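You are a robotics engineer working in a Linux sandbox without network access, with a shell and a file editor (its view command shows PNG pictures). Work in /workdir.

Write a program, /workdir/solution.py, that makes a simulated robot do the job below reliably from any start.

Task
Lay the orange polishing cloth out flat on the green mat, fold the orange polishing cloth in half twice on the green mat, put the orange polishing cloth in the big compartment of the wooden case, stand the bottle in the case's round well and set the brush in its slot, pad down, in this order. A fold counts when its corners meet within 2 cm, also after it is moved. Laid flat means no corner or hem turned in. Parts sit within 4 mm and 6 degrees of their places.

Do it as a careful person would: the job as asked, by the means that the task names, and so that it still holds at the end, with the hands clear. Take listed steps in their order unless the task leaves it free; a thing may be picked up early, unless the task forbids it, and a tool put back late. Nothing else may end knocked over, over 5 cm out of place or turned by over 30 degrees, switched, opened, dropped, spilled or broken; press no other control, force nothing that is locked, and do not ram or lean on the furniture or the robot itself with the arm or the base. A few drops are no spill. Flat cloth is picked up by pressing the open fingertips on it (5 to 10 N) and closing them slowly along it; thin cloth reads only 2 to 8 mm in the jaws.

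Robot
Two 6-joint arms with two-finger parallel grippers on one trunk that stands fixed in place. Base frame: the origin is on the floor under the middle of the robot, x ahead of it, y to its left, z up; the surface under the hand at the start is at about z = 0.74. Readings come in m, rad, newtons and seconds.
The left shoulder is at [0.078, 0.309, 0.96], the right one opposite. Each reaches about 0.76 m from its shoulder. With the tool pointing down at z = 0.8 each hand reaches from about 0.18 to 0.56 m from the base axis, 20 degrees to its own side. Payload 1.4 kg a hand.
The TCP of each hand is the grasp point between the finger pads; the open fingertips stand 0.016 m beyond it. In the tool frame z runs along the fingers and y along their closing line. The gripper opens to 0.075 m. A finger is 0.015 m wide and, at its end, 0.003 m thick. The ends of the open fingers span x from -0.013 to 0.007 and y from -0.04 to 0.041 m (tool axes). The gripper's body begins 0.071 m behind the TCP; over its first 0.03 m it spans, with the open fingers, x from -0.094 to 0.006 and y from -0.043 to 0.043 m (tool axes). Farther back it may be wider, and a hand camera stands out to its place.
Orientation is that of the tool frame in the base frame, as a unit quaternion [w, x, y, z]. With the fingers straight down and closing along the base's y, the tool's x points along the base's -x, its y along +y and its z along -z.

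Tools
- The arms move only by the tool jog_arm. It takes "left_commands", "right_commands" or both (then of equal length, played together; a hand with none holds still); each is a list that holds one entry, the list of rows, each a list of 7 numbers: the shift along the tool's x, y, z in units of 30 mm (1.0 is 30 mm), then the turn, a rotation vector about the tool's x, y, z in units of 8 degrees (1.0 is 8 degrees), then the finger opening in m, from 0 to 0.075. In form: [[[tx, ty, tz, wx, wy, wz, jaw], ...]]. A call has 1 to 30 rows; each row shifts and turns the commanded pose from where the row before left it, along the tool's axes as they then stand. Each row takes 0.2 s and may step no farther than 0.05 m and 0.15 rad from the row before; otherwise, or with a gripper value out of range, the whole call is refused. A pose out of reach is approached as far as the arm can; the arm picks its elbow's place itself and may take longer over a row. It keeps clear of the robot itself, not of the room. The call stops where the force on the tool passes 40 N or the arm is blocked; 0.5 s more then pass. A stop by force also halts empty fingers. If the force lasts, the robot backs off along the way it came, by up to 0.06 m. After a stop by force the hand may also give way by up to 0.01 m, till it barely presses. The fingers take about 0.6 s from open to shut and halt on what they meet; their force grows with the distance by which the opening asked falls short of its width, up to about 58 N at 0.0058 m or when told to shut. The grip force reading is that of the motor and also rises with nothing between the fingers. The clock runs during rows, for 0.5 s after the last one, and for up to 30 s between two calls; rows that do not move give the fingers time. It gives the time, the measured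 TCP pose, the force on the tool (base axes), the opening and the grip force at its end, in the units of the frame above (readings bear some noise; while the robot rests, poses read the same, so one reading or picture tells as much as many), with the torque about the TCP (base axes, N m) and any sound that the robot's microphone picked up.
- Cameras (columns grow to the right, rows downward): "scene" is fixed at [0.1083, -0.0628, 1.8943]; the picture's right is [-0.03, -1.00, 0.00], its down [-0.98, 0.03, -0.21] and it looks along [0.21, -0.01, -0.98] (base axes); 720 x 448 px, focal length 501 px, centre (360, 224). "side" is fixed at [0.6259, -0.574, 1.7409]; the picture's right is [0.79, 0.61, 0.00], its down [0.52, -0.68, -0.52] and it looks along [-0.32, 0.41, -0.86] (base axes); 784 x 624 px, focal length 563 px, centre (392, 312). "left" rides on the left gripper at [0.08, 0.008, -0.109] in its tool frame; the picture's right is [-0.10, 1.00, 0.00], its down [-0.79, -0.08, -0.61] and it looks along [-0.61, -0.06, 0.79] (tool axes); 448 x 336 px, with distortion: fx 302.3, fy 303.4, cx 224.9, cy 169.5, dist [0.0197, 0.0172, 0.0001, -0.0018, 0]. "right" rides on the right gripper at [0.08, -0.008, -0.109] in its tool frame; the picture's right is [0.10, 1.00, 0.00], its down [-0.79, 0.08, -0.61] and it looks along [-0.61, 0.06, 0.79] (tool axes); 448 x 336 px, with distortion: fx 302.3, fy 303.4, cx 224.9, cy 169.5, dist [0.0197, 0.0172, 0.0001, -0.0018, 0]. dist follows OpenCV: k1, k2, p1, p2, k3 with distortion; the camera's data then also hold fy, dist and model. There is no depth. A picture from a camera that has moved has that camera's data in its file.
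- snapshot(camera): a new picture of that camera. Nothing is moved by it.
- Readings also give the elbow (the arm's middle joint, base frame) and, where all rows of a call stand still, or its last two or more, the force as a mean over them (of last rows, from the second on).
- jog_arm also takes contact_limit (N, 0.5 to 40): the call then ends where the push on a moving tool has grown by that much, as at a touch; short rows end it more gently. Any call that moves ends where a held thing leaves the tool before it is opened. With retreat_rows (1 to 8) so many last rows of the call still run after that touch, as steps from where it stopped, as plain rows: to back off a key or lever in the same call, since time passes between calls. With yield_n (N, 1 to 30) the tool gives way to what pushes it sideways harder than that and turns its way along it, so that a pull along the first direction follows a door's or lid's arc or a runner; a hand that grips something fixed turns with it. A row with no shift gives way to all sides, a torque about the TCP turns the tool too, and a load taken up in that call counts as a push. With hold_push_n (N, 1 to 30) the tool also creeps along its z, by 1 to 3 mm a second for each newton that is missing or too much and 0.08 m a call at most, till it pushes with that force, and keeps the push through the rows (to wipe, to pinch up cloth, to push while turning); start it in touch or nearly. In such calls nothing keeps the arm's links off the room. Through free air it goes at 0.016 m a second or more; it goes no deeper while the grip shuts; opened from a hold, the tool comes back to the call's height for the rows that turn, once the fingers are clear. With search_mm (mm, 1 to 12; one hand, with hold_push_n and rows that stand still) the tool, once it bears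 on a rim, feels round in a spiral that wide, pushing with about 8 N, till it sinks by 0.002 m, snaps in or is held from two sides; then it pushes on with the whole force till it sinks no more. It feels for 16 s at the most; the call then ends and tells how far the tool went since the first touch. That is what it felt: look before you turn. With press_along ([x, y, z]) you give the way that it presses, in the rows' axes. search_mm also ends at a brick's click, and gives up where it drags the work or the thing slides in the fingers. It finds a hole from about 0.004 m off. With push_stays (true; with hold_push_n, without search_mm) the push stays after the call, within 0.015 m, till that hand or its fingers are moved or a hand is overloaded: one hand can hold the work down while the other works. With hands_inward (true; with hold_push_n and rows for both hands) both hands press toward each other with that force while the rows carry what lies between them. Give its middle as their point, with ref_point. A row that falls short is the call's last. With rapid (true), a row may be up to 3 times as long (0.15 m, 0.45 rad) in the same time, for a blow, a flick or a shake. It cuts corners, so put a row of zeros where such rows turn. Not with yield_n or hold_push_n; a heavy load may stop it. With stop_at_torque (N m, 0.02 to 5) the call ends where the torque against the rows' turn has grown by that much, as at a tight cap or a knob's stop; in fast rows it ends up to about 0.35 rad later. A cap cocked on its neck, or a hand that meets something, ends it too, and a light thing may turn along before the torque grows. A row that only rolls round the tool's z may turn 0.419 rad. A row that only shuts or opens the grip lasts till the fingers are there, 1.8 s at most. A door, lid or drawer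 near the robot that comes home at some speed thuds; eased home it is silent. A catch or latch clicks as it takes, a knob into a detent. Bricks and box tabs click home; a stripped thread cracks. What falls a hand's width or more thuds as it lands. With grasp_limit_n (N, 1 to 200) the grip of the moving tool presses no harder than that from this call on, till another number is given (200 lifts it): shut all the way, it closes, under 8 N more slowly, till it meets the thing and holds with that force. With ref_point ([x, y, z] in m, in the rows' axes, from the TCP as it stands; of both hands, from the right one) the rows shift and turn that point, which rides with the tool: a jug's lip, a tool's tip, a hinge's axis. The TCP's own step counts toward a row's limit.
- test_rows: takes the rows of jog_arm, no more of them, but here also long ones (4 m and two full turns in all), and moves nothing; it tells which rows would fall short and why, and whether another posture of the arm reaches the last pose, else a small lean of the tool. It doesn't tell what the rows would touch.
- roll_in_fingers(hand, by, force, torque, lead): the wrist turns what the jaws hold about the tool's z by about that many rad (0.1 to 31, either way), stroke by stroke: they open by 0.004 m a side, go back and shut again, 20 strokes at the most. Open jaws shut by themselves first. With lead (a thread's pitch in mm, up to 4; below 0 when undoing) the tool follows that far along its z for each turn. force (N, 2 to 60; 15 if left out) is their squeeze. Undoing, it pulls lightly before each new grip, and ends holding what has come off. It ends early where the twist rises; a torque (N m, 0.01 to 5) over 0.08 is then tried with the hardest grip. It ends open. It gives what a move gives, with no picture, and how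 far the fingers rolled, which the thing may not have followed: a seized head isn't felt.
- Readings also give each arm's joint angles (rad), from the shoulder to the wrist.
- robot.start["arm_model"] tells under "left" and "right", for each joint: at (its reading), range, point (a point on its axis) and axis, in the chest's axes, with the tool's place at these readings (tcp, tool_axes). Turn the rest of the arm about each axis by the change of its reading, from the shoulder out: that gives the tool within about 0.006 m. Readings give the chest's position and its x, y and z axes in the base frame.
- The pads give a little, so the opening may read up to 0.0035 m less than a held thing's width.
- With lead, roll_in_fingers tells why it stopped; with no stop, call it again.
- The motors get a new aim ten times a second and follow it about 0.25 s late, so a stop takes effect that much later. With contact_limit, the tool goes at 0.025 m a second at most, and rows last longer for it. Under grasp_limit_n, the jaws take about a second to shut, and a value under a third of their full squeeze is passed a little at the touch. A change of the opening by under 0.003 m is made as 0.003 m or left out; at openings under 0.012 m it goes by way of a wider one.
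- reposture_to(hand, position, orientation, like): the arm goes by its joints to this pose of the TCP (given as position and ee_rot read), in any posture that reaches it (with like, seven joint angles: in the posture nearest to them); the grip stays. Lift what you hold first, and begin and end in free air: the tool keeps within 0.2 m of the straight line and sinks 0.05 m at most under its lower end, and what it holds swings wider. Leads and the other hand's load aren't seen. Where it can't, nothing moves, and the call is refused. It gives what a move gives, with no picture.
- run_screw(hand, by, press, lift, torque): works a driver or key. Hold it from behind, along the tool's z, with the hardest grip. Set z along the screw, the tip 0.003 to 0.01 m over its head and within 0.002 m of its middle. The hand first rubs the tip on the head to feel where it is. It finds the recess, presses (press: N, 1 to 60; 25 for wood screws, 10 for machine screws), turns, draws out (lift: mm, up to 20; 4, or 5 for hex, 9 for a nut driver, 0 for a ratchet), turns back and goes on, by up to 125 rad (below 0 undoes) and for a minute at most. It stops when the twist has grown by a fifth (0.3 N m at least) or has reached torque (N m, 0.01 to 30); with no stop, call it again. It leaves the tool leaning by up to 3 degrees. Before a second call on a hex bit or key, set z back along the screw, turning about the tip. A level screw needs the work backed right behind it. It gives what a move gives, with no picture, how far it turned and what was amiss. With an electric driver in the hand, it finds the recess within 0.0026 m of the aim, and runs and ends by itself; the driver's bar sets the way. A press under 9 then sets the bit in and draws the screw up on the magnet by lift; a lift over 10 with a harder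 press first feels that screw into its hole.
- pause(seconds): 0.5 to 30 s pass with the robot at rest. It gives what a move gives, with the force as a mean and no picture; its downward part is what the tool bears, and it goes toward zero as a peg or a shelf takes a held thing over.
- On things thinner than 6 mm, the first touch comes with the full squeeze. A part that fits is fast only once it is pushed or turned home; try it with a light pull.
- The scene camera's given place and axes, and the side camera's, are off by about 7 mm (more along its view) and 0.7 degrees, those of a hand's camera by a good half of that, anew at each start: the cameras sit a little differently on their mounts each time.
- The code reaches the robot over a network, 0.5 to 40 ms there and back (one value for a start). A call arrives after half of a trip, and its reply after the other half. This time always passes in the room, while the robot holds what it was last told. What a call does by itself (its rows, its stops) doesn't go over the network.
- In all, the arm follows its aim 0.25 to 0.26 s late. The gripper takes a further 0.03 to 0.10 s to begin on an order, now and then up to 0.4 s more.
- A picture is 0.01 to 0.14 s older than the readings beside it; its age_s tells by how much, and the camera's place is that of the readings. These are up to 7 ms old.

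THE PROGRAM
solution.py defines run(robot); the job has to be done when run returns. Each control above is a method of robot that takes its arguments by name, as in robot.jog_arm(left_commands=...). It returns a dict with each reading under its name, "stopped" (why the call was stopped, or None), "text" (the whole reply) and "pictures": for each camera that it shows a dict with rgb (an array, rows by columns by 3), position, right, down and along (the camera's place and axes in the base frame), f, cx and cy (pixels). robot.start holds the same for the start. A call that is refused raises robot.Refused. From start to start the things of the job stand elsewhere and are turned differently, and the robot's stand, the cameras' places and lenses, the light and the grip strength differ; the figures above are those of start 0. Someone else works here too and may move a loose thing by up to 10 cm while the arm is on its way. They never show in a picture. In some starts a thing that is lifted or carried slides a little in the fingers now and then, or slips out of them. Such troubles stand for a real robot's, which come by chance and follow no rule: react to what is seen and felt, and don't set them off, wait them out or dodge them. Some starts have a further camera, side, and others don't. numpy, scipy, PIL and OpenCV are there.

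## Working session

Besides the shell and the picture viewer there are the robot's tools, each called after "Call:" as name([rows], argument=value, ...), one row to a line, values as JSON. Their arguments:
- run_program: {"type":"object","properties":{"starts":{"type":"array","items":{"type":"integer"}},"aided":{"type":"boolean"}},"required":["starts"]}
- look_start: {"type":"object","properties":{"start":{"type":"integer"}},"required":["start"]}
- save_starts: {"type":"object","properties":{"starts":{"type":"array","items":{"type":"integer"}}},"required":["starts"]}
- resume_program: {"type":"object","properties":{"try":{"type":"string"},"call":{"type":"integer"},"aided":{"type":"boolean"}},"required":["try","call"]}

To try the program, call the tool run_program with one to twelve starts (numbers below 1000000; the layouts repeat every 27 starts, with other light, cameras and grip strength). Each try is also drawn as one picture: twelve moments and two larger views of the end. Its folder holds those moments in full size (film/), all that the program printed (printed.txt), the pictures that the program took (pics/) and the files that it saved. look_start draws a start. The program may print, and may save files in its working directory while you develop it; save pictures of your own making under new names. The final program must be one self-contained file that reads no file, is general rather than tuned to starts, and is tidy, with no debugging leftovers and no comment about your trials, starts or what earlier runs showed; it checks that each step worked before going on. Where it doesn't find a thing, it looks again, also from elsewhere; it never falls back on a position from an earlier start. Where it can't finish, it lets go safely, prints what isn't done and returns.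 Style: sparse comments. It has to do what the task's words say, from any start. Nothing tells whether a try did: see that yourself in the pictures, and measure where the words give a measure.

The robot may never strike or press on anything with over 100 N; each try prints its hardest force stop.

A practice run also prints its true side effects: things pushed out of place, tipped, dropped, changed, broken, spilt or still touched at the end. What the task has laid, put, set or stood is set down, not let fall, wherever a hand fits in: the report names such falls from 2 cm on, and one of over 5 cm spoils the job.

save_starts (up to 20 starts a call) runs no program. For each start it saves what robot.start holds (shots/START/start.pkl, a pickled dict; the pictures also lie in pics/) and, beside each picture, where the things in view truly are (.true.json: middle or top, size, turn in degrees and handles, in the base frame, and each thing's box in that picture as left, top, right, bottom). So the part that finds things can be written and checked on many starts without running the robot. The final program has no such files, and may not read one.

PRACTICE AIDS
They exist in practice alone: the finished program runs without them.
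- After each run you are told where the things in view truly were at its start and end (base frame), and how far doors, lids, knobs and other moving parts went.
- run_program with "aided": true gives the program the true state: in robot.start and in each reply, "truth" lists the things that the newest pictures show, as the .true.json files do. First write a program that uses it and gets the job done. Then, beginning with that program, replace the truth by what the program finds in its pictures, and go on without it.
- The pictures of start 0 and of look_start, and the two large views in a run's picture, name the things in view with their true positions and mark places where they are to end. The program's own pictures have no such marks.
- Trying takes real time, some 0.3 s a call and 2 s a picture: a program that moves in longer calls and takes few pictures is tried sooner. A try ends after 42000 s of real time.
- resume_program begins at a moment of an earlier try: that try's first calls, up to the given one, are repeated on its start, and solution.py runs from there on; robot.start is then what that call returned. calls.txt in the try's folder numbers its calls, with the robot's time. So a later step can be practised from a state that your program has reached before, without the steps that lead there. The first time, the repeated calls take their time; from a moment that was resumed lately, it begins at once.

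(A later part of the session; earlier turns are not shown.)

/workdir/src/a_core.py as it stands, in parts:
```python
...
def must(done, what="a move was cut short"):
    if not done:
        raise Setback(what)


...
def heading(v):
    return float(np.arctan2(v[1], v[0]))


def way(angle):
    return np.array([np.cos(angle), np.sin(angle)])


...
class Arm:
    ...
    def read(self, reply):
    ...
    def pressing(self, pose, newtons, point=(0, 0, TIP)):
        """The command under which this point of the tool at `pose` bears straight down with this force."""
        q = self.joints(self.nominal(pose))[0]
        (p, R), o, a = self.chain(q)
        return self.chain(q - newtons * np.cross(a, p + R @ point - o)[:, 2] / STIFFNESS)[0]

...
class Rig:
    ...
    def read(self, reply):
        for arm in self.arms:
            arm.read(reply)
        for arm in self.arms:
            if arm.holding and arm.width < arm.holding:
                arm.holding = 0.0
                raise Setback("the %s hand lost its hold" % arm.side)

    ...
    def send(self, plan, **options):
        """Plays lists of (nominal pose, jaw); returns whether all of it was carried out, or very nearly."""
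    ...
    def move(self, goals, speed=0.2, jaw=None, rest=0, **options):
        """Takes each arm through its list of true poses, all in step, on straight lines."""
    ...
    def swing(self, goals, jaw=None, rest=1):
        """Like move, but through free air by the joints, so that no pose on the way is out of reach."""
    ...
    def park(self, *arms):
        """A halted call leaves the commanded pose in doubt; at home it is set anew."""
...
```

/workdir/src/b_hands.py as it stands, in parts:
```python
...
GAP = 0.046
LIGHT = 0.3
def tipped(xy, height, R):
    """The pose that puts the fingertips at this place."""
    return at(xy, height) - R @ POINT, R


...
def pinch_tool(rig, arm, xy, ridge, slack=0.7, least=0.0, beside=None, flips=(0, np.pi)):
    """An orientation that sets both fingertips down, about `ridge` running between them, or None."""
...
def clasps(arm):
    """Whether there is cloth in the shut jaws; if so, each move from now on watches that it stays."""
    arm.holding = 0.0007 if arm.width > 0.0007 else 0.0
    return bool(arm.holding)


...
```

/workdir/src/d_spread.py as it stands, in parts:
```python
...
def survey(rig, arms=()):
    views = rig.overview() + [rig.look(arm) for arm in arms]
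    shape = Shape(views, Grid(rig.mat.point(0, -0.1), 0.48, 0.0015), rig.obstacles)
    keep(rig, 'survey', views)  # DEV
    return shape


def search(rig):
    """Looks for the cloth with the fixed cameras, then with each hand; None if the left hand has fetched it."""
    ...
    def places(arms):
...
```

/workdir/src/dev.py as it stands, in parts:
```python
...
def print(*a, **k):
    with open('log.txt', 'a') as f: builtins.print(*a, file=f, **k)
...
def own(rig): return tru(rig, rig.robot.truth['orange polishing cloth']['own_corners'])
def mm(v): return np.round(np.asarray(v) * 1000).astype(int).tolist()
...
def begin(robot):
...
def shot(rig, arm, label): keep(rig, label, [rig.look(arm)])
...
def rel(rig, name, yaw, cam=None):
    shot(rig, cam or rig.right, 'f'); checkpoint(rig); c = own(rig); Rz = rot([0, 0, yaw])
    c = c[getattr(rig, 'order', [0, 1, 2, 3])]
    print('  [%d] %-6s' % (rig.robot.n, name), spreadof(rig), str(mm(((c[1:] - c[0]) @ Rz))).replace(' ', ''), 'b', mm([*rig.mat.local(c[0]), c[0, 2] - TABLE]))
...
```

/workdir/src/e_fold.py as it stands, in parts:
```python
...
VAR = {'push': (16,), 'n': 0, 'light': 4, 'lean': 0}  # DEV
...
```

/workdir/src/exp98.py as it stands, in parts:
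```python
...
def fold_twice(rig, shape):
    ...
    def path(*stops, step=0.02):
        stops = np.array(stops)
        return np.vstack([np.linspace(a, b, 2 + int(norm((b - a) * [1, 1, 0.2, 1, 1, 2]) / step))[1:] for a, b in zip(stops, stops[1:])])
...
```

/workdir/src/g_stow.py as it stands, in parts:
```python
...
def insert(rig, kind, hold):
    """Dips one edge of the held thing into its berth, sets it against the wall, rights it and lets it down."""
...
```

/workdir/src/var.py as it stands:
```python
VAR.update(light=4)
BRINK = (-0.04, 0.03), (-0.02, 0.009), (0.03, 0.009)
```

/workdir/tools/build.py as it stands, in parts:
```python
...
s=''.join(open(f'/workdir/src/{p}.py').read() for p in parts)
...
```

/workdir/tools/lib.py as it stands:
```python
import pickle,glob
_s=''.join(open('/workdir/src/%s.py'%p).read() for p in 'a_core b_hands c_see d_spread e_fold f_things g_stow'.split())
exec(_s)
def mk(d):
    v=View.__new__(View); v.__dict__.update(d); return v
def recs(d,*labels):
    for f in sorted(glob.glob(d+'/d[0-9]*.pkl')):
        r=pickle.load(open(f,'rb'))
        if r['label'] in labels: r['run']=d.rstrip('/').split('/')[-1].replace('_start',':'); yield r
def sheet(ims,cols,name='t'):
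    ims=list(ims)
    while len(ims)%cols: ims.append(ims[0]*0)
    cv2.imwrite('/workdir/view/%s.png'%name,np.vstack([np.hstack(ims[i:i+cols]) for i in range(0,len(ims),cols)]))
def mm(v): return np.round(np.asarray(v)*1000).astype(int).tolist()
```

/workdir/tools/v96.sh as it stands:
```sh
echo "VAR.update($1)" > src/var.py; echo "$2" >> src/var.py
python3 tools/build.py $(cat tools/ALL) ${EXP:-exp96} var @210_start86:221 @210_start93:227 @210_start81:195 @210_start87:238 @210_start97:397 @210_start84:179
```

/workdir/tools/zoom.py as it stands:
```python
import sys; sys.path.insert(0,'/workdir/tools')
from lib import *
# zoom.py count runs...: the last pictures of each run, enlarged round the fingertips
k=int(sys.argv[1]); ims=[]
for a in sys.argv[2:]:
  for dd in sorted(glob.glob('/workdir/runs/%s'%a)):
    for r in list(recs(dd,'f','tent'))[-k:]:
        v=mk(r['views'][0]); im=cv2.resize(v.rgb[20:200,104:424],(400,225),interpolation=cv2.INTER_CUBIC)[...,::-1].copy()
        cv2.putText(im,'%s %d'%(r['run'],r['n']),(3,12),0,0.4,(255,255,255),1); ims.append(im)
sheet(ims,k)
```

View /workdir/view/t.png

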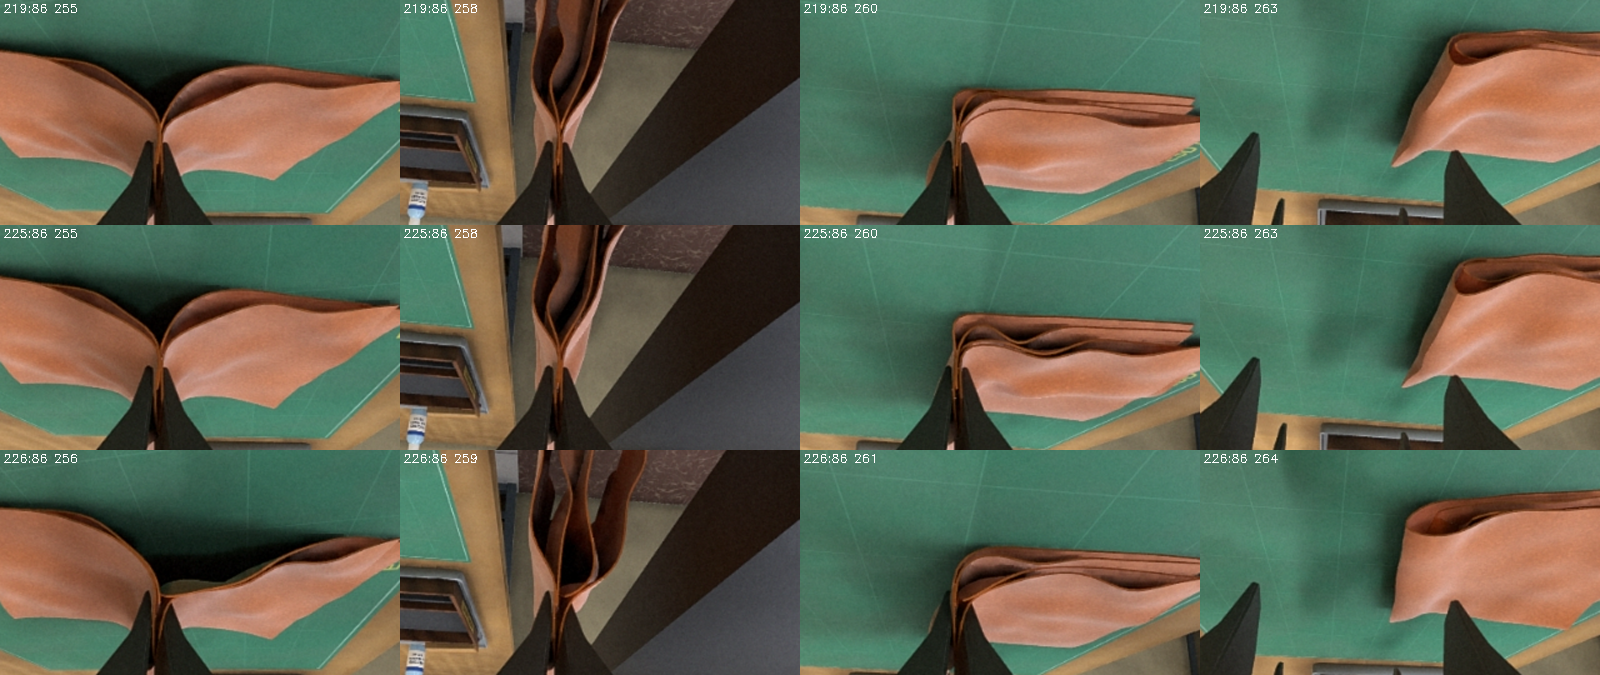

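```bash
cd /workdir && cat > tools/f6.py <<'EOF'
import sys,glob,re,numpy as np
# tent lengths (c0,c1,c2,c3), hang dz, free offsets
for a in sys.argv[1:]:
  for d in sorted(glob.glob('/workdir/runs/'+a)):
    try: L=open(d+'/log.txt').read().split('\n')
    except: continue
    cur={}
    for l in L:
        if 'shut2' in l: cur={'pre':re.findall(r'\[[-\d,]+\]',l)[1],'draw':re.findall(r'\[[-\d,]+\]',l)[2]}
        for k in 'hang2','laid2','free2':
            if k in l: cur[k]=np.array(eval(re.search(r'\[\[.*?\]\]',l).group(0))); cur['s']=re.search(r'(\d+)/',l).group(1)
        if 'free2' in l and 'pre' in cur:
            n=np.abs(np.array(eval(cur['pre']))+eval(cur['draw']))
            print(d.split('/')[-1].replace('start',''),cur['s'],'pre',np.abs(eval(cur['pre'])),'short',n[0]-n[1:],'hang',cur['hang2'][:,2],'free x',cur['free2'][:,0],'y',cur['free2'][:,1],'bend',cur['free2'][:,0]-(n[0]-n[1:]))
EOF
python3 tools/f6.py '209_*' '210_*' '21[2-9]_*' '22[56]_*'
```

```text
210_81 17 pre [123 126 123 129] short [-2 13  4] hang [ 1  4 -1] free x [ 1  9 16] y [-5  1 -5] bend [ 3 -4 12]
210_81 22 pre [127 121 121 125] short [12 19 15] hang [23 16 12] free x [17 19 12] y [-14 -10 -12] bend [ 5  0 -3]
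210_83 41 pre [117 120 125 126] short [3 9 8] hang [17 20 13] free x [ 7 18 17] y [-15 -36 -37] bend [4 9 9]
210_84 21 pre [123 127 121 128] short [ 1  6 -7] hang [  4   1 -14] free x [ 0 15  0] y [-1  1 15] bend [-1  9  7]
210_84 23 pre [122 121 114 128] short [  6  10 -10] hang [ 10  10 -14] free x [  7   3 -12] y [  3 -10   7] bend [ 1 -7 -2]
210_85 21 pre [127 126 124 126] short [-2 18  6] hang [ -6  -7 -26] free x [-2 12 -5] y [-2 -5  8] bend [  0  -6 -11]
210_86 39 pre [130 125 126 124] short [17 13 14] hang [14 11 10] free x [10 38 35] y [-2 -8 -7] bend [-7 25 21]
210_86 31 pre [130 124 123 123] short [15 10 11] hang [18 17 14] free x [15 29 25] y [ -7 -11  -9] bend [ 0 19 14]
210_87 7 pre [127 126 126 129] short [-3 -6 -8] hang [6 0 3] free x [1 6 4] y [-1 -3 -6] bend [ 4 12 12]
210_87 19 pre [126 126 127 128] short [ 1 -3 -7] hang [ 3 14 -2] free x [ 1 17 -1] y [ 1 -4  3] bend [ 0 20  6]
210_89 22 pre [130 125 127 128] short [-2  1  0] hang [ 1  2 -2] free x [-2  5  0] y [  2 -16 -20] bend [0 4 0]
210_89 10 pre [127 128 127 127] short [-1  8  7] hang [ 1  0 -3] free x [-1  9  7] y [-3 -4 -2] bend [0 1 0]
210_90 14 pre [125 122 125 128] short [4 9 6] hang [ 6  9 -1] free x [ 2 13  4] y [ 3 -5  3] bend [-2  4 -2]
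210_93 33 pre [129 122 122 124] short [12 19 19] hang [19 23 18] free x [16 30 26] y [ -8 -13 -12] bend [ 4 11  7]
210_95 26 pre [131 123 130 125] short [12 11 11] hang [17 16 13] free x [14 24 16] y [-8 -9 -6] bend [ 2 13  5]
210_97 42 pre [127 131 120 127] short [ -1   7 -19] hang [  6   2 -24] free x [ -1   4 -27] y [-3 -4 24] bend [ 0 -3 -8]
212_93 34 pre [129 122 122 124] short [14 19 19] hang [23 19 14] free x [16 33 25] y [ -7 -10 -10] bend [ 2 14  6]
213_93 34 pre [129 122 122 124] short [15 24 23] hang [23 19 17] free x [15 32 26] y [ -7 -11 -12] bend [0 8 3]
214_93 31 pre [129 122 122 124] short [13 25 23] hang [23 18 15] free x [12 30 22] y [-5 -9 -9] bend [-1  5 -1]
215_93 34 pre [129 122 122 124] short [14 12 11] hang [20  6  4] free x [15 18 10] y [ -8 -29 -26] bend [ 1  6 -1]
218_93 32 pre [129 122 122 124] short [11 27 25] hang [18 17 16] free x [17 30 26] y [ -9 -11 -12] bend [6 3 1]
219_86 31 pre [130 125 126 124] short [13 11 12] hang [20 18 17] free x [10 28 26] y [ -2 -13  -8] bend [-3 17 14]
225_86 36 pre [130 125 126 124] short [12  8  9] hang [19 17 16] free x [15 32 29] y [ -6 -16 -12] bend [ 3 24 20]
226_86 22 pre [130 125 126 124] short [12 21 20] hang [13  1 -4] free x [15 20 17] y [-3 -9 -7] bend [ 3 -1 -3]
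```

```bash
cd /workdir && cat > tools/zoom2.py <<'EOF'
import sys; sys.path.insert(0,'/workdir/tools')
from lib import *
lo,hi=int(sys.argv[1]),int(sys.argv[2]); ims=[]
for a in sys.argv[3:]:
  for dd in sorted(glob.glob('/workdir/runs/%s'%a)):
    for r in list(recs(dd,'f','tent'))[lo:hi]:
        v=mk(r['views'][0]); im=cv2.resize(v.rgb[70:230,144:304],(270,270),interpolation=cv2.INTER_CUBIC)[...,::-1]
        im=(255*(im/255.)**0.6).astype(np.uint8).copy()
        cv2.putText(im,'%s %d'%(r['run'],r['n']),(3,12),0,0.4,(255,255,255),1); ims.append(im)
sheet(ims,hi-lo)
EOF
python3 tools/zoom2.py 3 9 '21[89]_*' '226_*'
```

```text
(no output)
```

View /workdir/view/t.png

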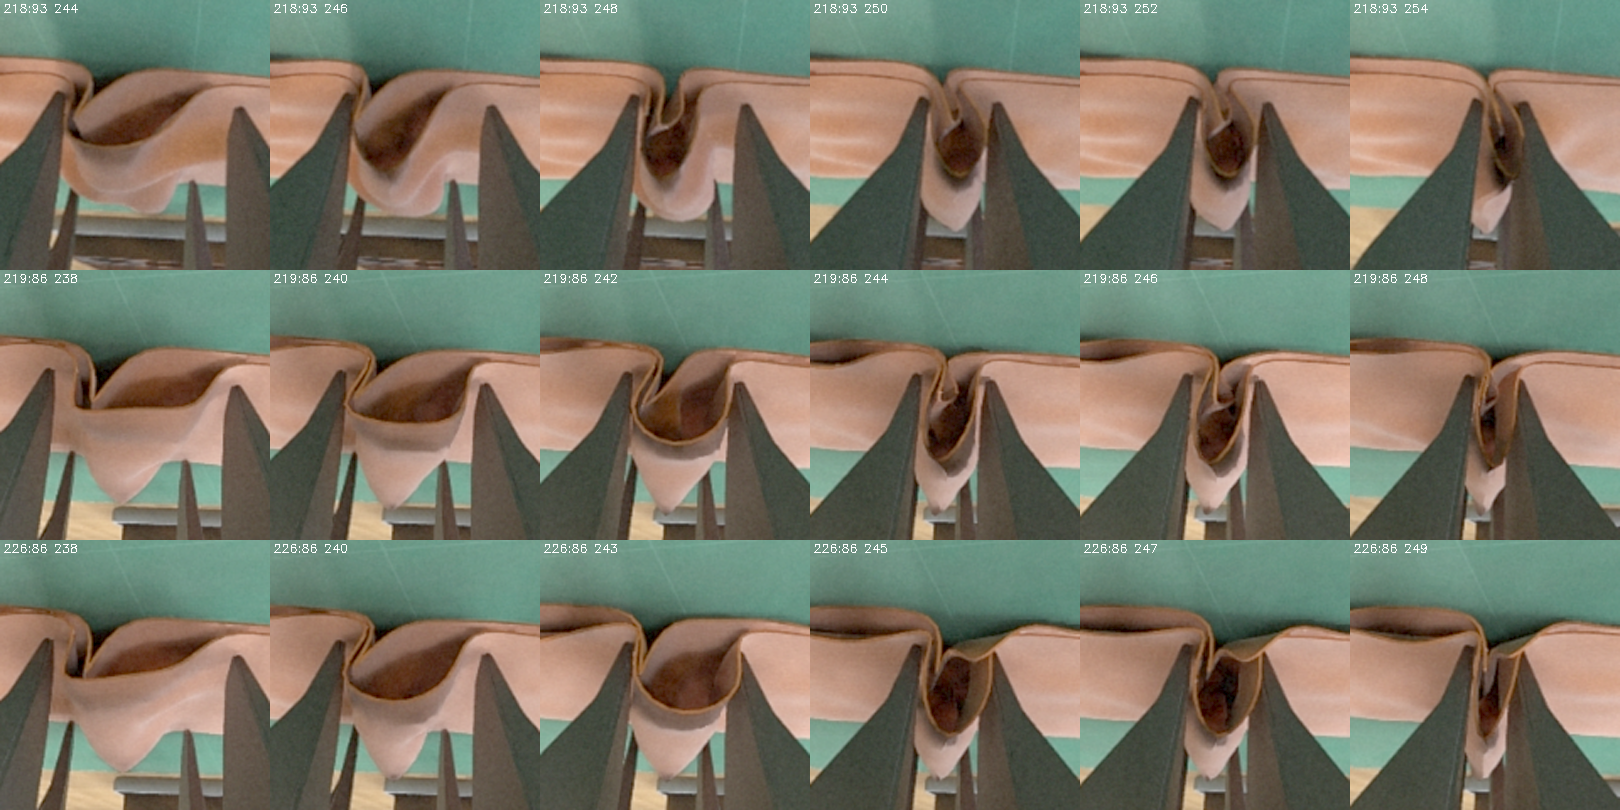

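```bash
cd /workdir && cat > src/exp97.py <<'EOF'
VAR.update(g1=0.044, e1=0.026, g2=0.058)
def slow_pinch(rig, places, gap=GAP, push=6.0, floor=0.0, ease=0.0, light=LIGHT):
    c0 = own(rig)[rig.order]
    def bear(steps):
        rig.send({arm: [(arm.pressing(tipped(xy, floor, R), force), jaw) for force, jaw in steps] for arm, (xy, R) in places.items()})
        shot(rig, rig.right, 'f')
        print('   jaw', mm(rig.right.width), mm((own(rig)[rig.order] - c0)[:, 0]))
    def to(heights, **k): return rig.move({arm: [tipped(xy, floor + h, R) for h in heights] for arm, (xy, R) in places.items()}, speed=0.12, **k)
    def squeeze(a, b): bear([(force, a) for force in np.linspace(0, push, 4)] + [(push, j) for j in np.linspace(a, b, int((a - b) / 0.005) + 2)])
    to((0.03, 0.008), jaw=VAR['g1'])
    squeeze(VAR['g1'], VAR['e1'])
    to((0.005, 0.012, 0.012)); to((0.012, 0.008), jaw=VAR['g2'])
    squeeze(VAR['g2'], 0.019)
    bear([(light, 0.019)] * 2 + [(light, j) for j in np.linspace(0.019, 0, 5)])
    to((0.015,))
    return all([clasps(arm) for arm in places])
def main(robot):
    global LIMIT, pinch
    LIMIT = 9999; pinch = slow_pinch
    rig = begin(robot)
    fold_twice(rig, survey(rig))
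EOF
EXP=exp97 sh tools/v96.sh "light=4"
```

```text
(no output)
```

Call:
resume_program(try="210_start86", call=221, aided=true)

```text
start 86: the program ran to its end; ended at 398 s after 32 calls; force stops 0; side effects: none; picture: runs/227_start86/film.png
truly, at the start (base frame, m): orange polishing cloth middle [0.467, -0.252, 0.757], its own corners [[0.46, -0.149, 0.741], [0.478, -0.227, 0.741], [0.525, -0.346, 0.741], [0.504, -0.221, 0.75]], 23% lying open; green mat top [0.475, 0.045, 0.74], turned -90.0 degrees; big compartment of the wooden case top [0.435, 0.398, 0.75], turned -90.0 degrees; cleaner bottle middle [0.495, 0.646, 0.789], turned -20.0 degrees; record brush middle [0.399, 0.532, 0.76], turned -81.0 degrees; cleaning job tray middle [0.435, 0.41, 0.747], turned -90.0 degrees; wooden case middle [0.435, 0.368, 0.758], turned -90.0 degrees
truly, at the end (base frame, m): orange polishing cloth middle [0.421, -0.008, 0.744], its own corners [[0.349, -0.065, 0.742], [0.385, -0.082, 0.742], [0.387, -0.082, 0.741], [0.361, -0.067, 0.743]], 28% lying open; green mat top [0.475, 0.045, 0.74], turned -90.0 degrees; big compartment of the wooden case top [0.435, 0.398, 0.75], turned -90.0 degrees; cleaner bottle middle [0.495, 0.646, 0.789], turned -20.0 degrees; record brush middle [0.399, 0.532, 0.76], turned -81.0 degrees; wooden case middle [0.435, 0.368, 0.758], turned -90.0 degrees; cleaning job tray middle [0.435, 0.41, 0.747], turned -90.0 degrees
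truly, parts that move: channel one fader slides from 0 (shut) to 70 (open) mm: 0 at the start, 0 to 0 on the way, 0 at the end; channel two fader slides from 0 (shut) to 70 (open) mm: 8 at the start, 8 to 8 on the way, 8 at the end; channel three fader slides from 0 (shut) to 70 (open) mm: 4 at the start, 4 to 4 on the way, 4 at the end; channel four fader slides from 0 (shut) to 70 (open) mm: 0 at the start, 0 to 0 on the way, 0 at the end; channel five fader slides from 0 (shut) to 70 (open) mm: 8 at the start, 8 to 8 on the way, 8 at the end; channel six fader slides from 0 (shut) to 70 (open) mm: 4 at the start, 4 to 4 on the way, 4 at the end; effect fader slides from 0 (shut) to 70 (open) mm: 0 at the start, 0 to 0 on the way, 0 at the end; group fader slides from 0 (shut) to 70 (open) mm: 0 at the start, 0 to 0 on the way, 0 at the end
```

Call:
resume_program(try="210_start93", call=227, aided=true)

```text
start 93: the program ran to its end; ended at 407 s after 31 calls; force stops 0; side effects: none; picture: runs/228_start93/film.png
truly, at the start (base frame, m): orange polishing cloth middle [0.416, -0.271, 0.757], its own corners [[0.419, -0.165, 0.741], [0.416, -0.246, 0.741], [0.467, -0.361, 0.741], [0.456, -0.253, 0.741]], 25% lying open; green mat top [0.475, -0.005, 0.74], turned -90.0 degrees; big compartment of the wooden case top [0.435, 0.348, 0.75], turned -90.0 degrees; cleaner bottle middle [0.471, 0.583, 0.789], turned -25.0 degrees; record brush middle [0.399, 0.482, 0.76], turned -81.0 degrees; cleaning job tray middle [0.435, 0.36, 0.747], turned -90.0 degrees; wooden case middle [0.435, 0.318, 0.758], turned -90.0 degrees
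truly, at the end (base frame, m): orange polishing cloth middle [0.411, 0.001, 0.744], its own corners [[0.335, -0.05, 0.741], [0.341, -0.046, 0.741], [0.361, -0.058, 0.741], [0.349, -0.057, 0.744]], 27% lying open; green mat top [0.475, -0.005, 0.74], turned -90.0 degrees; big compartment of the wooden case top [0.435, 0.348, 0.75], turned -90.0 degrees; cleaner bottle middle [0.471, 0.583, 0.789], turned -25.0 degrees; record brush middle [0.399, 0.482, 0.76], turned -81.0 degrees; wooden case middle [0.435, 0.318, 0.758], turned -90.0 degrees; cleaning job tray middle [0.435, 0.36, 0.747], turned -90.0 degrees
truly, parts that move: channel one fader slides from 0 (shut) to 70 (open) mm: 0 at the start, 0 to 0 on the way, 0 at the end; channel two fader slides from 0 (shut) to 70 (open) mm: 8 at the start, 8 to 8 on the way, 8 at the end; channel three fader slides from 0 (shut) to 70 (open) mm: 4 at the start, 4 to 4 on the way, 4 at the end; channel four fader slides from 0 (shut) to 70 (open) mm: 0 at the start, 0 to 0 on the way, 0 at the end; channel five fader slides from 0 (shut) to 70 (open) mm: 8 at the start, 8 to 8 on the way, 8 at the end; channel six fader slides from 0 (shut) to 70 (open) mm: 4 at the start, 4 to 4 on the way, 4 at the end
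```

```bash
cd /workdir && cat runs/22[78]_*/log.txt | grep -E "jaw|EXC|stopped" | cut -c1-170; python3 tools/f6.py '22[78]_*'; python3 tools/zoom2.py 0 6 '22[78]_*'
```

```text
   jaw 26 [7, 9, -8, -6]
   ! stopped 235 row 12 (right hand): the held thing left the tool; the commanded pose is now th ['squeeze', 'bear', 'send'] [0.9, 0.9, -0.3] [-0.1, 0.2, -0.1] [0.4727, 0
   jaw 18 [14, 18, -29, -23]
   jaw 3 [20, 28, -34, -28]
   jaw 26 [8, 9, 1, -1]
   jaw 19 [22, 25, -20, -10]
   jaw 2 [20, 28, -28, -11]
227_86 42 pre [130 125 126 124] short [14 29 25] hang [17 19 16] free x [12 38 36] y [ -2 -17 -17] bend [-2  9 11]
228_93 27 pre [129 122 122 124] short [13 23  7] hang [22 18  1] free x [14 26  6] y [-7 -8  4] bend [ 1  3 -1]
```

View /workdir/view/t.png

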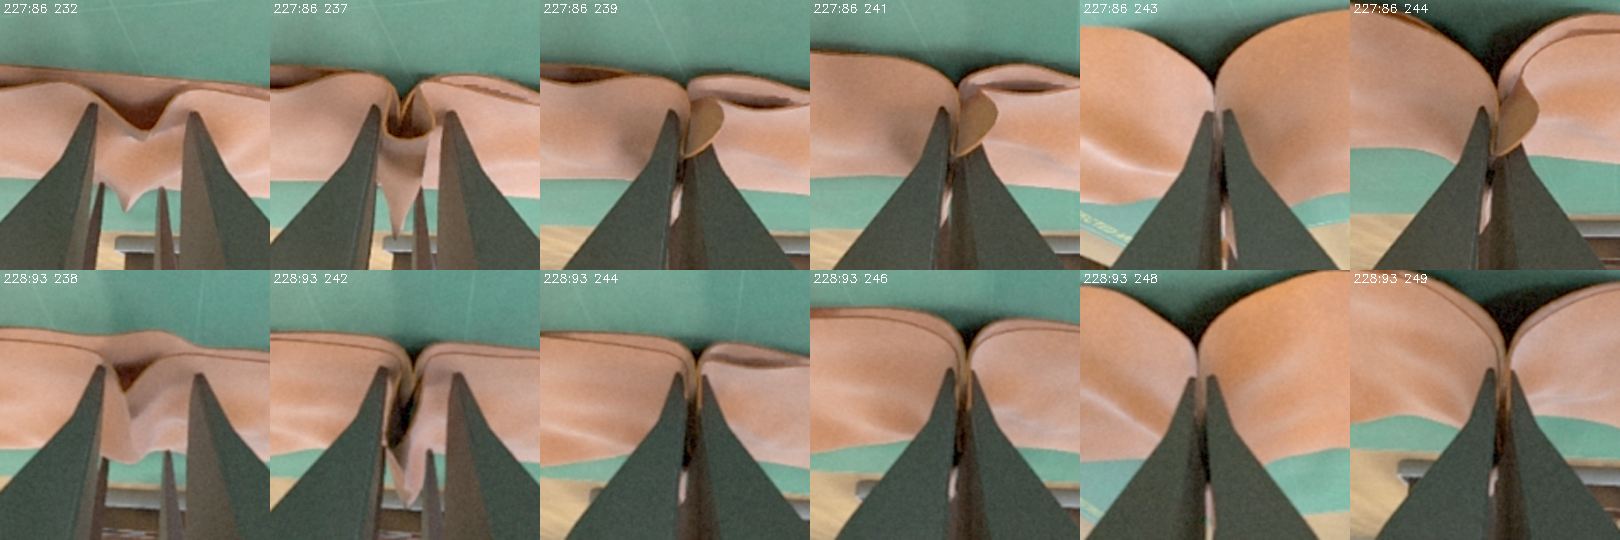

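```bash
cd /workdir && cat > src/exp97.py <<'EOF'
VAR.update(first=0.045, pin=0)
def slow_pinch(rig, places, gap=GAP, push=6.0, floor=0.0, ease=0.0, light=LIGHT):
    c0 = own(rig)[rig.order]
    def bear(plan):
        rig.send({arm: [(arm.pressing(tipped(places[arm][0], floor, places[arm][1]), force), jaw) for force, jaw in steps] for arm, steps in plan.items()})
        shot(rig, rig.right, 'f')
        print('   jaw', mm(rig.left.width), mm(rig.right.width), mm((own(rig)[rig.order] - c0)[:, 0]))
    def to(heights, **k): return rig.move({arm: [tipped(xy, floor + h, R) for h in heights] for arm, (xy, R) in places.items()}, speed=0.12, **k)
    def squeeze(a, b, n): return [(push, j) for j in np.linspace(a, b, n)]
    press = [(force, gap) for force in np.linspace(0, push, 4)]
    L, R = rig.arms
    to((0.03, 0.008), jaw=gap)
    bear({L: press + squeeze(gap, VAR['first'], 8), **({R: press} if VAR['pin'] else {})})
    bear({R: press[3 * VAR['pin']:] + squeeze(gap, 0.05, 6)})
    bear({L: squeeze(VAR['first'], 0.019, 8), R: squeeze(0.05, 0.019, 8)})
    bear({a: [(light, 0.019)] * 2 + [(light, j) for j in np.linspace(0.019, 0, 5)] for a in rig.arms})
    to((0.015,))
    return all([clasps(arm) for arm in places])
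def main(robot):
    global LIMIT, pinch
    LIMIT = 9999; pinch = slow_pinch
    rig = begin(robot)
    fold_twice(rig, survey(rig))
EOF
EXP=exp97 sh tools/v96.sh "first=0.03,pin=0"
```

```text
(no output)
```

Call:
resume_program(try="210_start86", call=221, aided=true)

```text
start 86: the program ran to its end; ended at 395 s after 31 calls; force stops 0; side effects: none; picture: runs/229_start86/film.png
truly, at the start (base frame, m): orange polishing cloth middle [0.467, -0.252, 0.757], its own corners [[0.46, -0.149, 0.741], [0.478, -0.227, 0.741], [0.525, -0.346, 0.741], [0.504, -0.221, 0.75]], 23% lying open; green mat top [0.475, 0.045, 0.74], turned -90.0 degrees; big compartment of the wooden case top [0.435, 0.398, 0.75], turned -90.0 degrees; cleaner bottle middle [0.495, 0.646, 0.789], turned -20.0 degrees; record brush middle [0.399, 0.532, 0.76], turned -81.0 degrees; cleaning job tray middle [0.435, 0.41, 0.747], turned -90.0 degrees; wooden case middle [0.435, 0.368, 0.758], turned -90.0 degrees
truly, at the end (base frame, m): orange polishing cloth middle [0.418, 0.003, 0.744], its own corners [[0.345, -0.05, 0.742], [0.36, -0.056, 0.741], [0.373, -0.062, 0.741], [0.357, -0.054, 0.743]], 28% lying open; green mat top [0.475, 0.045, 0.74], turned -90.0 degrees; big compartment of the wooden case top [0.435, 0.398, 0.75], turned -90.0 degrees; cleaner bottle middle [0.495, 0.646, 0.789], turned -20.0 degrees; record brush middle [0.399, 0.532, 0.76], turned -81.0 degrees; wooden case middle [0.435, 0.368, 0.758], turned -90.0 degrees; cleaning job tray middle [0.435, 0.41, 0.747], turned -90.0 degrees
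truly, parts that move: channel one fader slides from 0 (shut) to 70 (open) mm: 0 at the start, 0 to 0 on the way, 0 at the end; channel two fader slides from 0 (shut) to 70 (open) mm: 8 at the start, 8 to 8 on the way, 8 at the end; channel three fader slides from 0 (shut) to 70 (open) mm: 4 at the start, 4 to 4 on the way, 4 at the end; channel four fader slides from 0 (shut) to 70 (open) mm: 0 at the start, 0 to 0 on the way, 0 at the end; channel five fader slides from 0 (shut) to 70 (open) mm: 8 at the start, 8 to 8 on the way, 8 at the end; channel six fader slides from 0 (shut) to 70 (open) mm: 4 at the start, 4 to 4 on the way, 4 at the end; effect fader slides from 0 (shut) to 70 (open) mm: 0 at the start, 0 to 0 on the way, 0 at the end; group fader slides from 0 (shut) to 70 (open) mm: 0 at the start, 0 to 0 on the way, 0 at the end
```

Call:
resume_program(try="210_start93", call=227, aided=true)

```text
start 93: the program ran to its end; ended at 407 s after 32 calls; force stops 0; side effects: none; picture: runs/230_start93/film.png
truly, at the start (base frame, m): orange polishing cloth middle [0.416, -0.271, 0.757], its own corners [[0.419, -0.165, 0.741], [0.416, -0.246, 0.741], [0.467, -0.361, 0.741], [0.456, -0.253, 0.741]], 25% lying open; green mat top [0.475, -0.005, 0.74], turned -90.0 degrees; big compartment of the wooden case top [0.435, 0.348, 0.75], turned -90.0 degrees; cleaner bottle middle [0.471, 0.583, 0.789], turned -25.0 degrees; record brush middle [0.399, 0.482, 0.76], turned -81.0 degrees; cleaning job tray middle [0.435, 0.36, 0.747], turned -90.0 degrees; wooden case middle [0.435, 0.318, 0.758], turned -90.0 degrees
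truly, at the end (base frame, m): orange polishing cloth middle [0.41, -0.004, 0.743], its own corners [[0.331, -0.053, 0.741], [0.361, -0.067, 0.743], [0.362, -0.067, 0.741], [0.348, -0.062, 0.744]], 28% lying open; green mat top [0.475, -0.005, 0.74], turned -90.0 degrees; big compartment of the wooden case top [0.435, 0.348, 0.75], turned -90.0 degrees; cleaner bottle middle [0.471, 0.583, 0.789], turned -25.0 degrees; record brush middle [0.399, 0.482, 0.76], turned -81.0 degrees; wooden case middle [0.435, 0.318, 0.758], turned -90.0 degrees; cleaning job tray middle [0.435, 0.36, 0.747], turned -90.0 degrees
truly, parts that move: channel one fader slides from 0 (shut) to 70 (open) mm: 0 at the start, 0 to 0 on the way, 0 at the end; channel two fader slides from 0 (shut) to 70 (open) mm: 8 at the start, 8 to 8 on the way, 8 at the end; channel three fader slides from 0 (shut) to 70 (open) mm: 4 at the start, 4 to 4 on the way, 4 at the end; channel four fader slides from 0 (shut) to 70 (open) mm: 0 at the start, 0 to 0 on the way, 0 at the end; channel five fader slides from 0 (shut) to 70 (open) mm: 8 at the start, 8 to 8 on the way, 8 at the end; channel six fader slides from 0 (shut) to 70 (open) mm: 4 at the start, 4 to 4 on the way, 4 at the end
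```

```bash
cd /workdir && cat runs/229_*/log.txt runs/230_*/log.txt | grep -E "jaw|EXC|stopped" | cut -c1-170; python3 tools/f6.py '229_*' '230_*'; python3 tools/zoom2.py 0 6 '229_*' '230_*'
```

```text
   jaw 28 75 [7, 7, 5, 4]
   jaw 28 50 [15, 14, -12, -12]
   jaw 18 19 [26, 29, -32, -27]
   jaw 2 3 [26, 33, -36, -28]
   jaw 30 75 [1, -1, 4, 2]
   jaw 30 49 [14, 13, -5, -11]
   ! stopped 241 row 8 (right hand): the held thing left the tool; the commanded pose is now the ['slow_pinch', 'bear', 'send'] [1.5, -0.2, 0.1] [1.2, 0.8, 0.8] [0.4576, 
   jaw 18 19 [25, 27, -20, -24]
   jaw 2 3 [21, 28, -28, -29]
229_86 30 pre [130 125 126 124] short [12 20 14] hang [20 18 14] free x [12 28 15] y [ -4 -12  -6] bend [0 8 1]
230_93 34 pre [129 122 122 124] short [14 29 30] hang [22 18 18] free x [17 31 30] y [ -9 -14 -14] bend [3 2 0]
```

View /workdir/view/t.png

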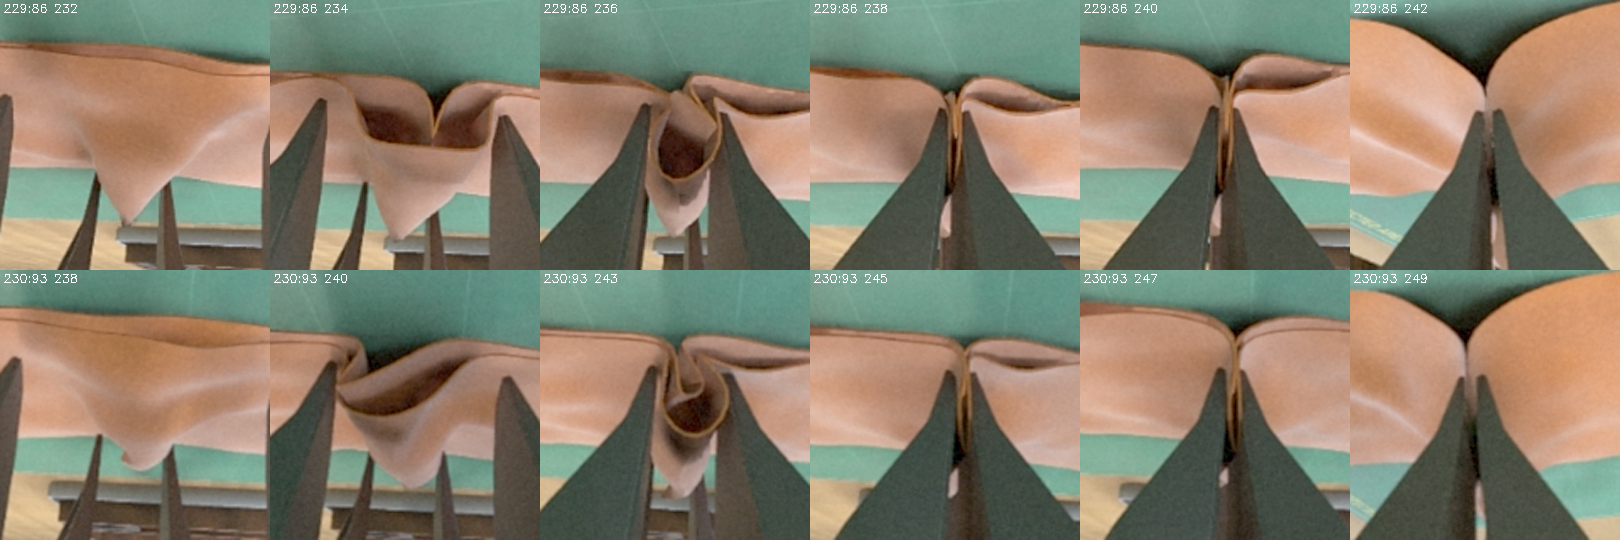

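```bash
cd /workdir && for f in x_book x_flip x_single x_smooth x_trial old_fold; do echo "== $f"; grep -A1 "^def " src/$f.py | grep -v "^--" | cut -c1-170; done; ls runs | awk -F_ '{print $1}' | sort -n | uniq | tail -45 | tr '\n' ' '; echo; for r in 200 201 202 203 204 205 206 207 208 209; do grep -h "shut2" runs/${r}_*/log.txt | awk '{print $3,$4,$6}' | sort | uniq -c | tr '\n' ';'; echo " <- $r"; done; python3 tools/f6.py '20[4-8]_*' | cut -c1-150
```

```text
== x_book
def both(rig, what, cams=None):
    for cam in cams or ('scene', 'side'):
def book(rig, shape):
    mat, places = rig.mat, {}
== x_flip
def wedge2(rig, arm, shape, centre, yaw, stack, gap=0.036, out=0.008, push=5, extra=0.0):
    outward = way(yaw + np.pi / 2)
def flip(rig, shape, aside=-0.02, **options):
    arm = rig.right
== x_single
def smooth(rig, centre, yaw):
    """Both hands stroke the strip outwards from its middle."""
def fold_single(rig, shape):
    """The right hand pinches both layers of the strip at its middle and lays half on half."""
def lay_square(rig, yaw, tilt):
    mat, arm = rig.mat, rig.right
== x_smooth
def wipe(rig, shape, arm, through, course):
    """The other hand pins the cloth's far rim while this one wipes across it, which unrolls the flaps that it meets."""
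== x_trial
def gath(rig, arm, centre, yaw, R, seeds, gap, ease, push=10, s0=0.0, line=None):
    c0 = own(rig)[rig.order]; line = [] if line is None else line
def trial(rig, name, seeds, gap, ease=0.019, tilt=0.45, push=10, s0=0.0, last=False):
    shape = survey(rig); a = rig.right
def strip_order(rig):
    c = own(rig); l = [int(i) for i in np.argsort(-c[:, 1])]
== old_fold
def unmoved(rig, arm, shape):
    """Whether the hand's camera still finds the cloth where the survey did."""
def gather(rig, shape, spots, yaw, ridge, gap, push, least=0.0, floor=0.0):
    """Pinches up a ridge of the cloth at each arm's spot; `yaw` is the cloth's own."""
def fold_once(rig, shape):
    """Both hands lift the cloth by its middle line and lay it down with one half on the other."""
def tunnel(rig, shape, xy, ridge):
    """Draws both layers of a hem up into an arch under which a finger fits."""
def scoop(rig, xy, ahead, depth, gap):
    """Slides the left hand's lower finger under an edge and shuts the hand on it."""
def convey(rig, path, yaw, speed=0.12):
    """Takes the left fingertips through (xy, height, lean), the hand leaning to the left at least that much."""
def fold_twice(rig, shape):
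    """The left hand takes the strip's left end by its faces and lays it on the right end."""
def pack(rig, shape):
    """Takes the folded cloth by its crease and draws it over the case's wall into the big compartment."""
186 187 188 189 190 191 192 193 194 195 196 197 198 199 200 201 202 203 204 205 206 207 208 209 210 211 212 213 214 215 216 217 218 219 220 221 222 223 224 225 226 227 228 229 230 
      1 g75 p10 0.45; <- 200
      1 g75 p10 0; <- 201
      1 g75 e0 0; <- 202
 <- 203
      1 g50 e19 0;      4 g62 e19 0;      4 g64 p10 0.45;      1 g74 e19 0;      1 g75 e19 0; <- 204
     21 g64 e19 0; <- 205
 <- 206
 <- 207
 <- 208
 <- 209
204_10 34 pre [126  92 125 126] short [28 24 23] hang [22 20 19] free x [15 26 25] y [-10 -22 -17] bend [-13   2   2]
204_12 56 pre [128 128 127 127] short [11  3  1] hang [19 30  4] free x [20 30 -1] y [-17 -47  -9] bend [ 9 27 -2]
204_14 8 pre [126 124 123 127] short [ 2 -1 -4] hang [ 0 -2 -3] free x [-1  7  0] y [1 3 3] bend [-3  8  4]
204_2 67 pre [121 129 119 132] short [-5 19 -2] hang [25 39  0] free x [24 42  3] y [-48 -45  10] bend [29 23  5]
204_2 50 pre [127 121 126 116] short [12 16 12] hang [34 26  1] free x [24 33  3] y [-30 -35   5] bend [12 17 -9]
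204_27 24 pre [129 127 125 128] short [ 1 -2 -7] hang [ 4  9 -5] free x [ 5 14 -3] y [-2 -9  9] bend [ 4 16  4]
204_28 15 pre [126 124 124 122] short [17  4  7] hang [24  4  2] free x [15 12  4] y [-3  4  5] bend [-2  8 -3]
204_30 41 pre [125 121 128 129] short [ 8 -5 -4] hang [27 10  4] free x [24 15  2] y [-34 -14  -2] bend [16 20  6]
204_35 33 pre [128 124 129 129] short [ 6  3 -3] hang [12  6 -5] free x [ 1  4 -6] y [ -1 -33 -32] bend [-5  1 -3]
205_54 28 pre [127 111 125 126] short [23  9  4] hang [34  6  0] free x [25  6 -3] y [ 2 -2 -2] bend [ 2 -3 -7]
205_55 17 pre [124 123 124 125] short [-11  -7 -10] hang [-3 -5 -7] free x [0 4 2] y [ -8 -17 -16] bend [11 11 12]
205_55 32 pre [118 131 117 133] short [-3 17 -3] hang [ 4 23  0] free x [ 1 27  6] y [  1 -17  -6] bend [ 4 10  9]
205_57 28 pre [119 124 123 129] short [-2 15 -2] hang [ 5 15 -6] free x [-1 26  3] y [ 1 -6  7] bend [ 1 11  5]
205_57 55 pre [122 121 124 126] short [  1  -4 -31] hang [  6   4 -30] free x [  1   5 -25] y [-2 21 46] bend [0 9 6]
205_59 59 pre [125 124 118 120] short [ 1 44 17] hang [17 40 22] free x [ 7 47 26] y [-14 -35 -31] bend [6 3 9]
205_60 54 pre [127 121 129 126] short [13 26 23] hang [19 39 34] free x [15 46 36] y [ -9 -28 -20] bend [ 2 20 13]
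205_62 33 pre [124 129 125 129] short [ 5 16  5] hang [10 19  0] free x [ 0 30  9] y [ -6 -14   3] bend [-5 14  4]
205_62 33 pre [128 127 125 126] short [13 17  6] hang [13 15 -2] free x [12 29  3] y [-11 -14   7] bend [-1 12 -3]
205_63 59 pre [133 124 122 119] short [26 30 32] hang [28 27 23] free x [27 44 39] y [-21 -39 -36] bend [ 1 14  7]
205_66 41 pre [124 126 124 126] short [ 4 22  4] hang [ 7 19  1] free x [ 3 32 10] y [  4 -25 -17] bend [-1 10  6]
205_66 18 pre [129 120 126 121] short [14  1  4] hang [15  1 -3] free x [14  5  0] y [-8 -3  4] bend [ 0  4 -4]
```

```bash
cd /workdir && cat > src/exp99.py <<'EOF'
VAR.update(over=0.002, gap=0.075, inset=0.004, np=5)
def nudge(rig, outward, along):
    arm = rig.right
    c = own(rig)[:, :2]; s, t = c @ outward, c @ along
    travel, gap = 0.004 + np.ptp(s) + VAR['over'], VAR['gap']
    xy = (s.max() + 0.004 - gap / 2) * outward + (t[np.argmax(s)] - VAR['inset']) * along
    R = pinch_tool(rig, arm, xy, heading(along), 0.0, 0.1)
    must(rig.swing({arm: tipped(xy, 0.05, R)}, jaw=gap))
    rig.move({arm: [tipped(xy, h, R) for h in (0.03, 0.008)]}, speed=0.12)
    steps = [(f, gap) for f in np.linspace(0, VAR['np'], 3)] + [(VAR['np'], j) for j in np.linspace(gap, gap - travel, 7)] + [(VAR['np'], gap - travel)] * 2
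    rig.send({arm: [(arm.pressing(tipped(xy, 0, R), f), j) for f, j in steps]})
    rel(rig, 'nudged', rig.mat.yaw)
    rig.move({arm: [tipped(xy, h, R) for h in (0.01, 0.06)]}, speed=0.12)
    rel(rig, 'after', rig.mat.yaw)
def main(robot):
    global LIMIT, halved
    LIMIT = 9999; halved = lambda *a: True
    rig = begin(robot)
    fold_twice(rig, survey(rig))
    rig.park(rig.left)
    nudge(rig, -way(rig.mat.yaw), way(rig.mat.yaw - np.pi / 2))
EOF
EXP=exp99 sh tools/v96.sh "over=0.002"
```

```text
(no output)
```

Call:
resume_program(try="210_start86", call=221, aided=true)

```text
start 86: the program ran to its end; ended at 407 s after 32 calls; force stops 0; side effects: none; picture: runs/231_start86/film.png
truly, at the start (base frame, m): orange polishing cloth middle [0.467, -0.252, 0.757], its own corners [[0.46, -0.149, 0.741], [0.478, -0.227, 0.741], [0.525, -0.346, 0.741], [0.504, -0.221, 0.75]], 23% lying open; green mat top [0.475, 0.045, 0.74], turned -90.0 degrees; big compartment of the wooden case top [0.435, 0.398, 0.75], turned -90.0 degrees; cleaner bottle middle [0.495, 0.646, 0.789], turned -20.0 degrees; record brush middle [0.399, 0.532, 0.76], turned -81.0 degrees; cleaning job tray middle [0.435, 0.41, 0.747], turned -90.0 degrees; wooden case middle [0.435, 0.368, 0.758], turned -90.0 degrees
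truly, at the end (base frame, m): orange polishing cloth middle [0.413, -0.004, 0.744], its own corners [[0.349, -0.061, 0.741], [0.362, -0.067, 0.741], [0.367, -0.072, 0.741], [0.363, -0.066, 0.752]], 27% lying open; green mat top [0.475, 0.045, 0.74], turned -90.0 degrees; big compartment of the wooden case top [0.435, 0.398, 0.75], turned -90.0 degrees; cleaner bottle middle [0.495, 0.646, 0.789], turned -20.0 degrees; record brush middle [0.399, 0.532, 0.76], turned -81.0 degrees; cleaning job tray middle [0.435, 0.41, 0.747], turned -90.0 degrees; wooden case middle [0.435, 0.368, 0.758], turned -90.0 degrees
truly, parts that move: channel one fader slides from 0 (shut) to 70 (open) mm: 0 at the start, 0 to 0 on the way, 0 at the end; channel two fader slides from 0 (shut) to 70 (open) mm: 8 at the start, 8 to 8 on the way, 8 at the end; channel three fader slides from 0 (shut) to 70 (open) mm: 4 at the start, 4 to 4 on the way, 4 at the end; channel four fader slides from 0 (shut) to 70 (open) mm: 0 at the start, 0 to 0 on the way, 0 at the end; channel five fader slides from 0 (shut) to 70 (open) mm: 8 at the start, 8 to 8 on the way, 8 at the end; channel six fader slides from 0 (shut) to 70 (open) mm: 4 at the start, 4 to 4 on the way, 4 at the end; effect fader slides from 0 (shut) to 70 (open) mm: 0 at the start, 0 to 0 on the way, 0 at the end; group fader slides from 0 (shut) to 70 (open) mm: 0 at the start, 0 to 0 on the way, 0 at the end
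```

Call:
resume_program(try="210_start93", call=227, aided=true)

```text
start 93: the program ran to its end; ended at 419 s after 30 calls; force stops 0; side effects: none; picture: runs/232_start93/film.png
truly, at the start (base frame, m): orange polishing cloth middle [0.416, -0.271, 0.757], its own corners [[0.419, -0.165, 0.741], [0.416, -0.246, 0.741], [0.467, -0.361, 0.741], [0.456, -0.253, 0.741]], 25% lying open; green mat top [0.475, -0.005, 0.74], turned -90.0 degrees; big compartment of the wooden case top [0.435, 0.348, 0.75], turned -90.0 degrees; cleaner bottle middle [0.471, 0.583, 0.789], turned -25.0 degrees; record brush middle [0.399, 0.482, 0.76], turned -81.0 degrees; cleaning job tray middle [0.435, 0.36, 0.747], turned -90.0 degrees; wooden case middle [0.435, 0.318, 0.758], turned -90.0 degrees
truly, at the end (base frame, m): orange polishing cloth middle [0.406, -0.003, 0.743], its own corners [[0.326, -0.048, 0.741], [0.348, -0.057, 0.741], [0.352, -0.058, 0.741], [0.338, -0.057, 0.741]], 27% lying open; green mat top [0.475, -0.005, 0.74], turned -90.0 degrees; big compartment of the wooden case top [0.435, 0.348, 0.75], turned -90.0 degrees; cleaner bottle middle [0.471, 0.583, 0.789], turned -25.0 degrees; record brush middle [0.399, 0.482, 0.76], turned -81.0 degrees; cleaning job tray middle [0.435, 0.36, 0.747], turned -90.0 degrees; wooden case middle [0.435, 0.318, 0.758], turned -90.0 degrees
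truly, parts that move: channel one fader slides from 0 (shut) to 70 (open) mm: 0 at the start, 0 to 0 on the way, 0 at the end; channel two fader slides from 0 (shut) to 70 (open) mm: 8 at the start, 8 to 8 on the way, 8 at the end; channel three fader slides from 0 (shut) to 70 (open) mm: 4 at the start, 4 to 4 on the way, 4 at the end; channel four fader slides from 0 (shut) to 70 (open) mm: 0 at the start, 0 to 0 on the way, 0 at the end; channel five fader slides from 0 (shut) to 70 (open) mm: 8 at the start, 8 to 8 on the way, 8 at the end; channel six fader slides from 0 (shut) to 70 (open) mm: 4 at the start, 4 to 4 on the way, 4 at the end
```

```bash
cd /workdir && cat runs/23[12]_*/log.txt | grep -E "free2|nudged|after|EXC|stopped" | cut -c1-170; python3 tools/zoom.py 3 '23[12]_*'
```

```text
   ! stopped 232 row 15 (right hand): the held thing left the tool; the commanded pose is now th ['pinch', 'bear', 'send'] [0.4, -0.1, -0.2] [0.0, 0.1, 0.4] [0.4738, 0.04
  [244] free2  28/28 [[20,-6,-1],[26,-10,-2],[20,-7,-2]] b [-125, -108, 3]
  [251] nudged 9/18 [[4,-3,17],[3,-9,1],[1,-5,1]] b [-107, -106, 0]
  [253] after  21/21 [[14,-5,11],[18,-11,0],[13,-6,0]] b [-126, -106, 1]
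  [249] free2  29/29 [[14,-6,3],[28,-8,0],[25,-8,2]] b [-141, -48, 1]
  [255] nudged 18/18 [[15,-5,4],[17,-6,0],[16,-6,1]] b [-135, -47, 0]
  [257] after  28/28 [[12,-9,0],[26,-10,0],[22,-9,0]] b [-149, -43, 1]
```

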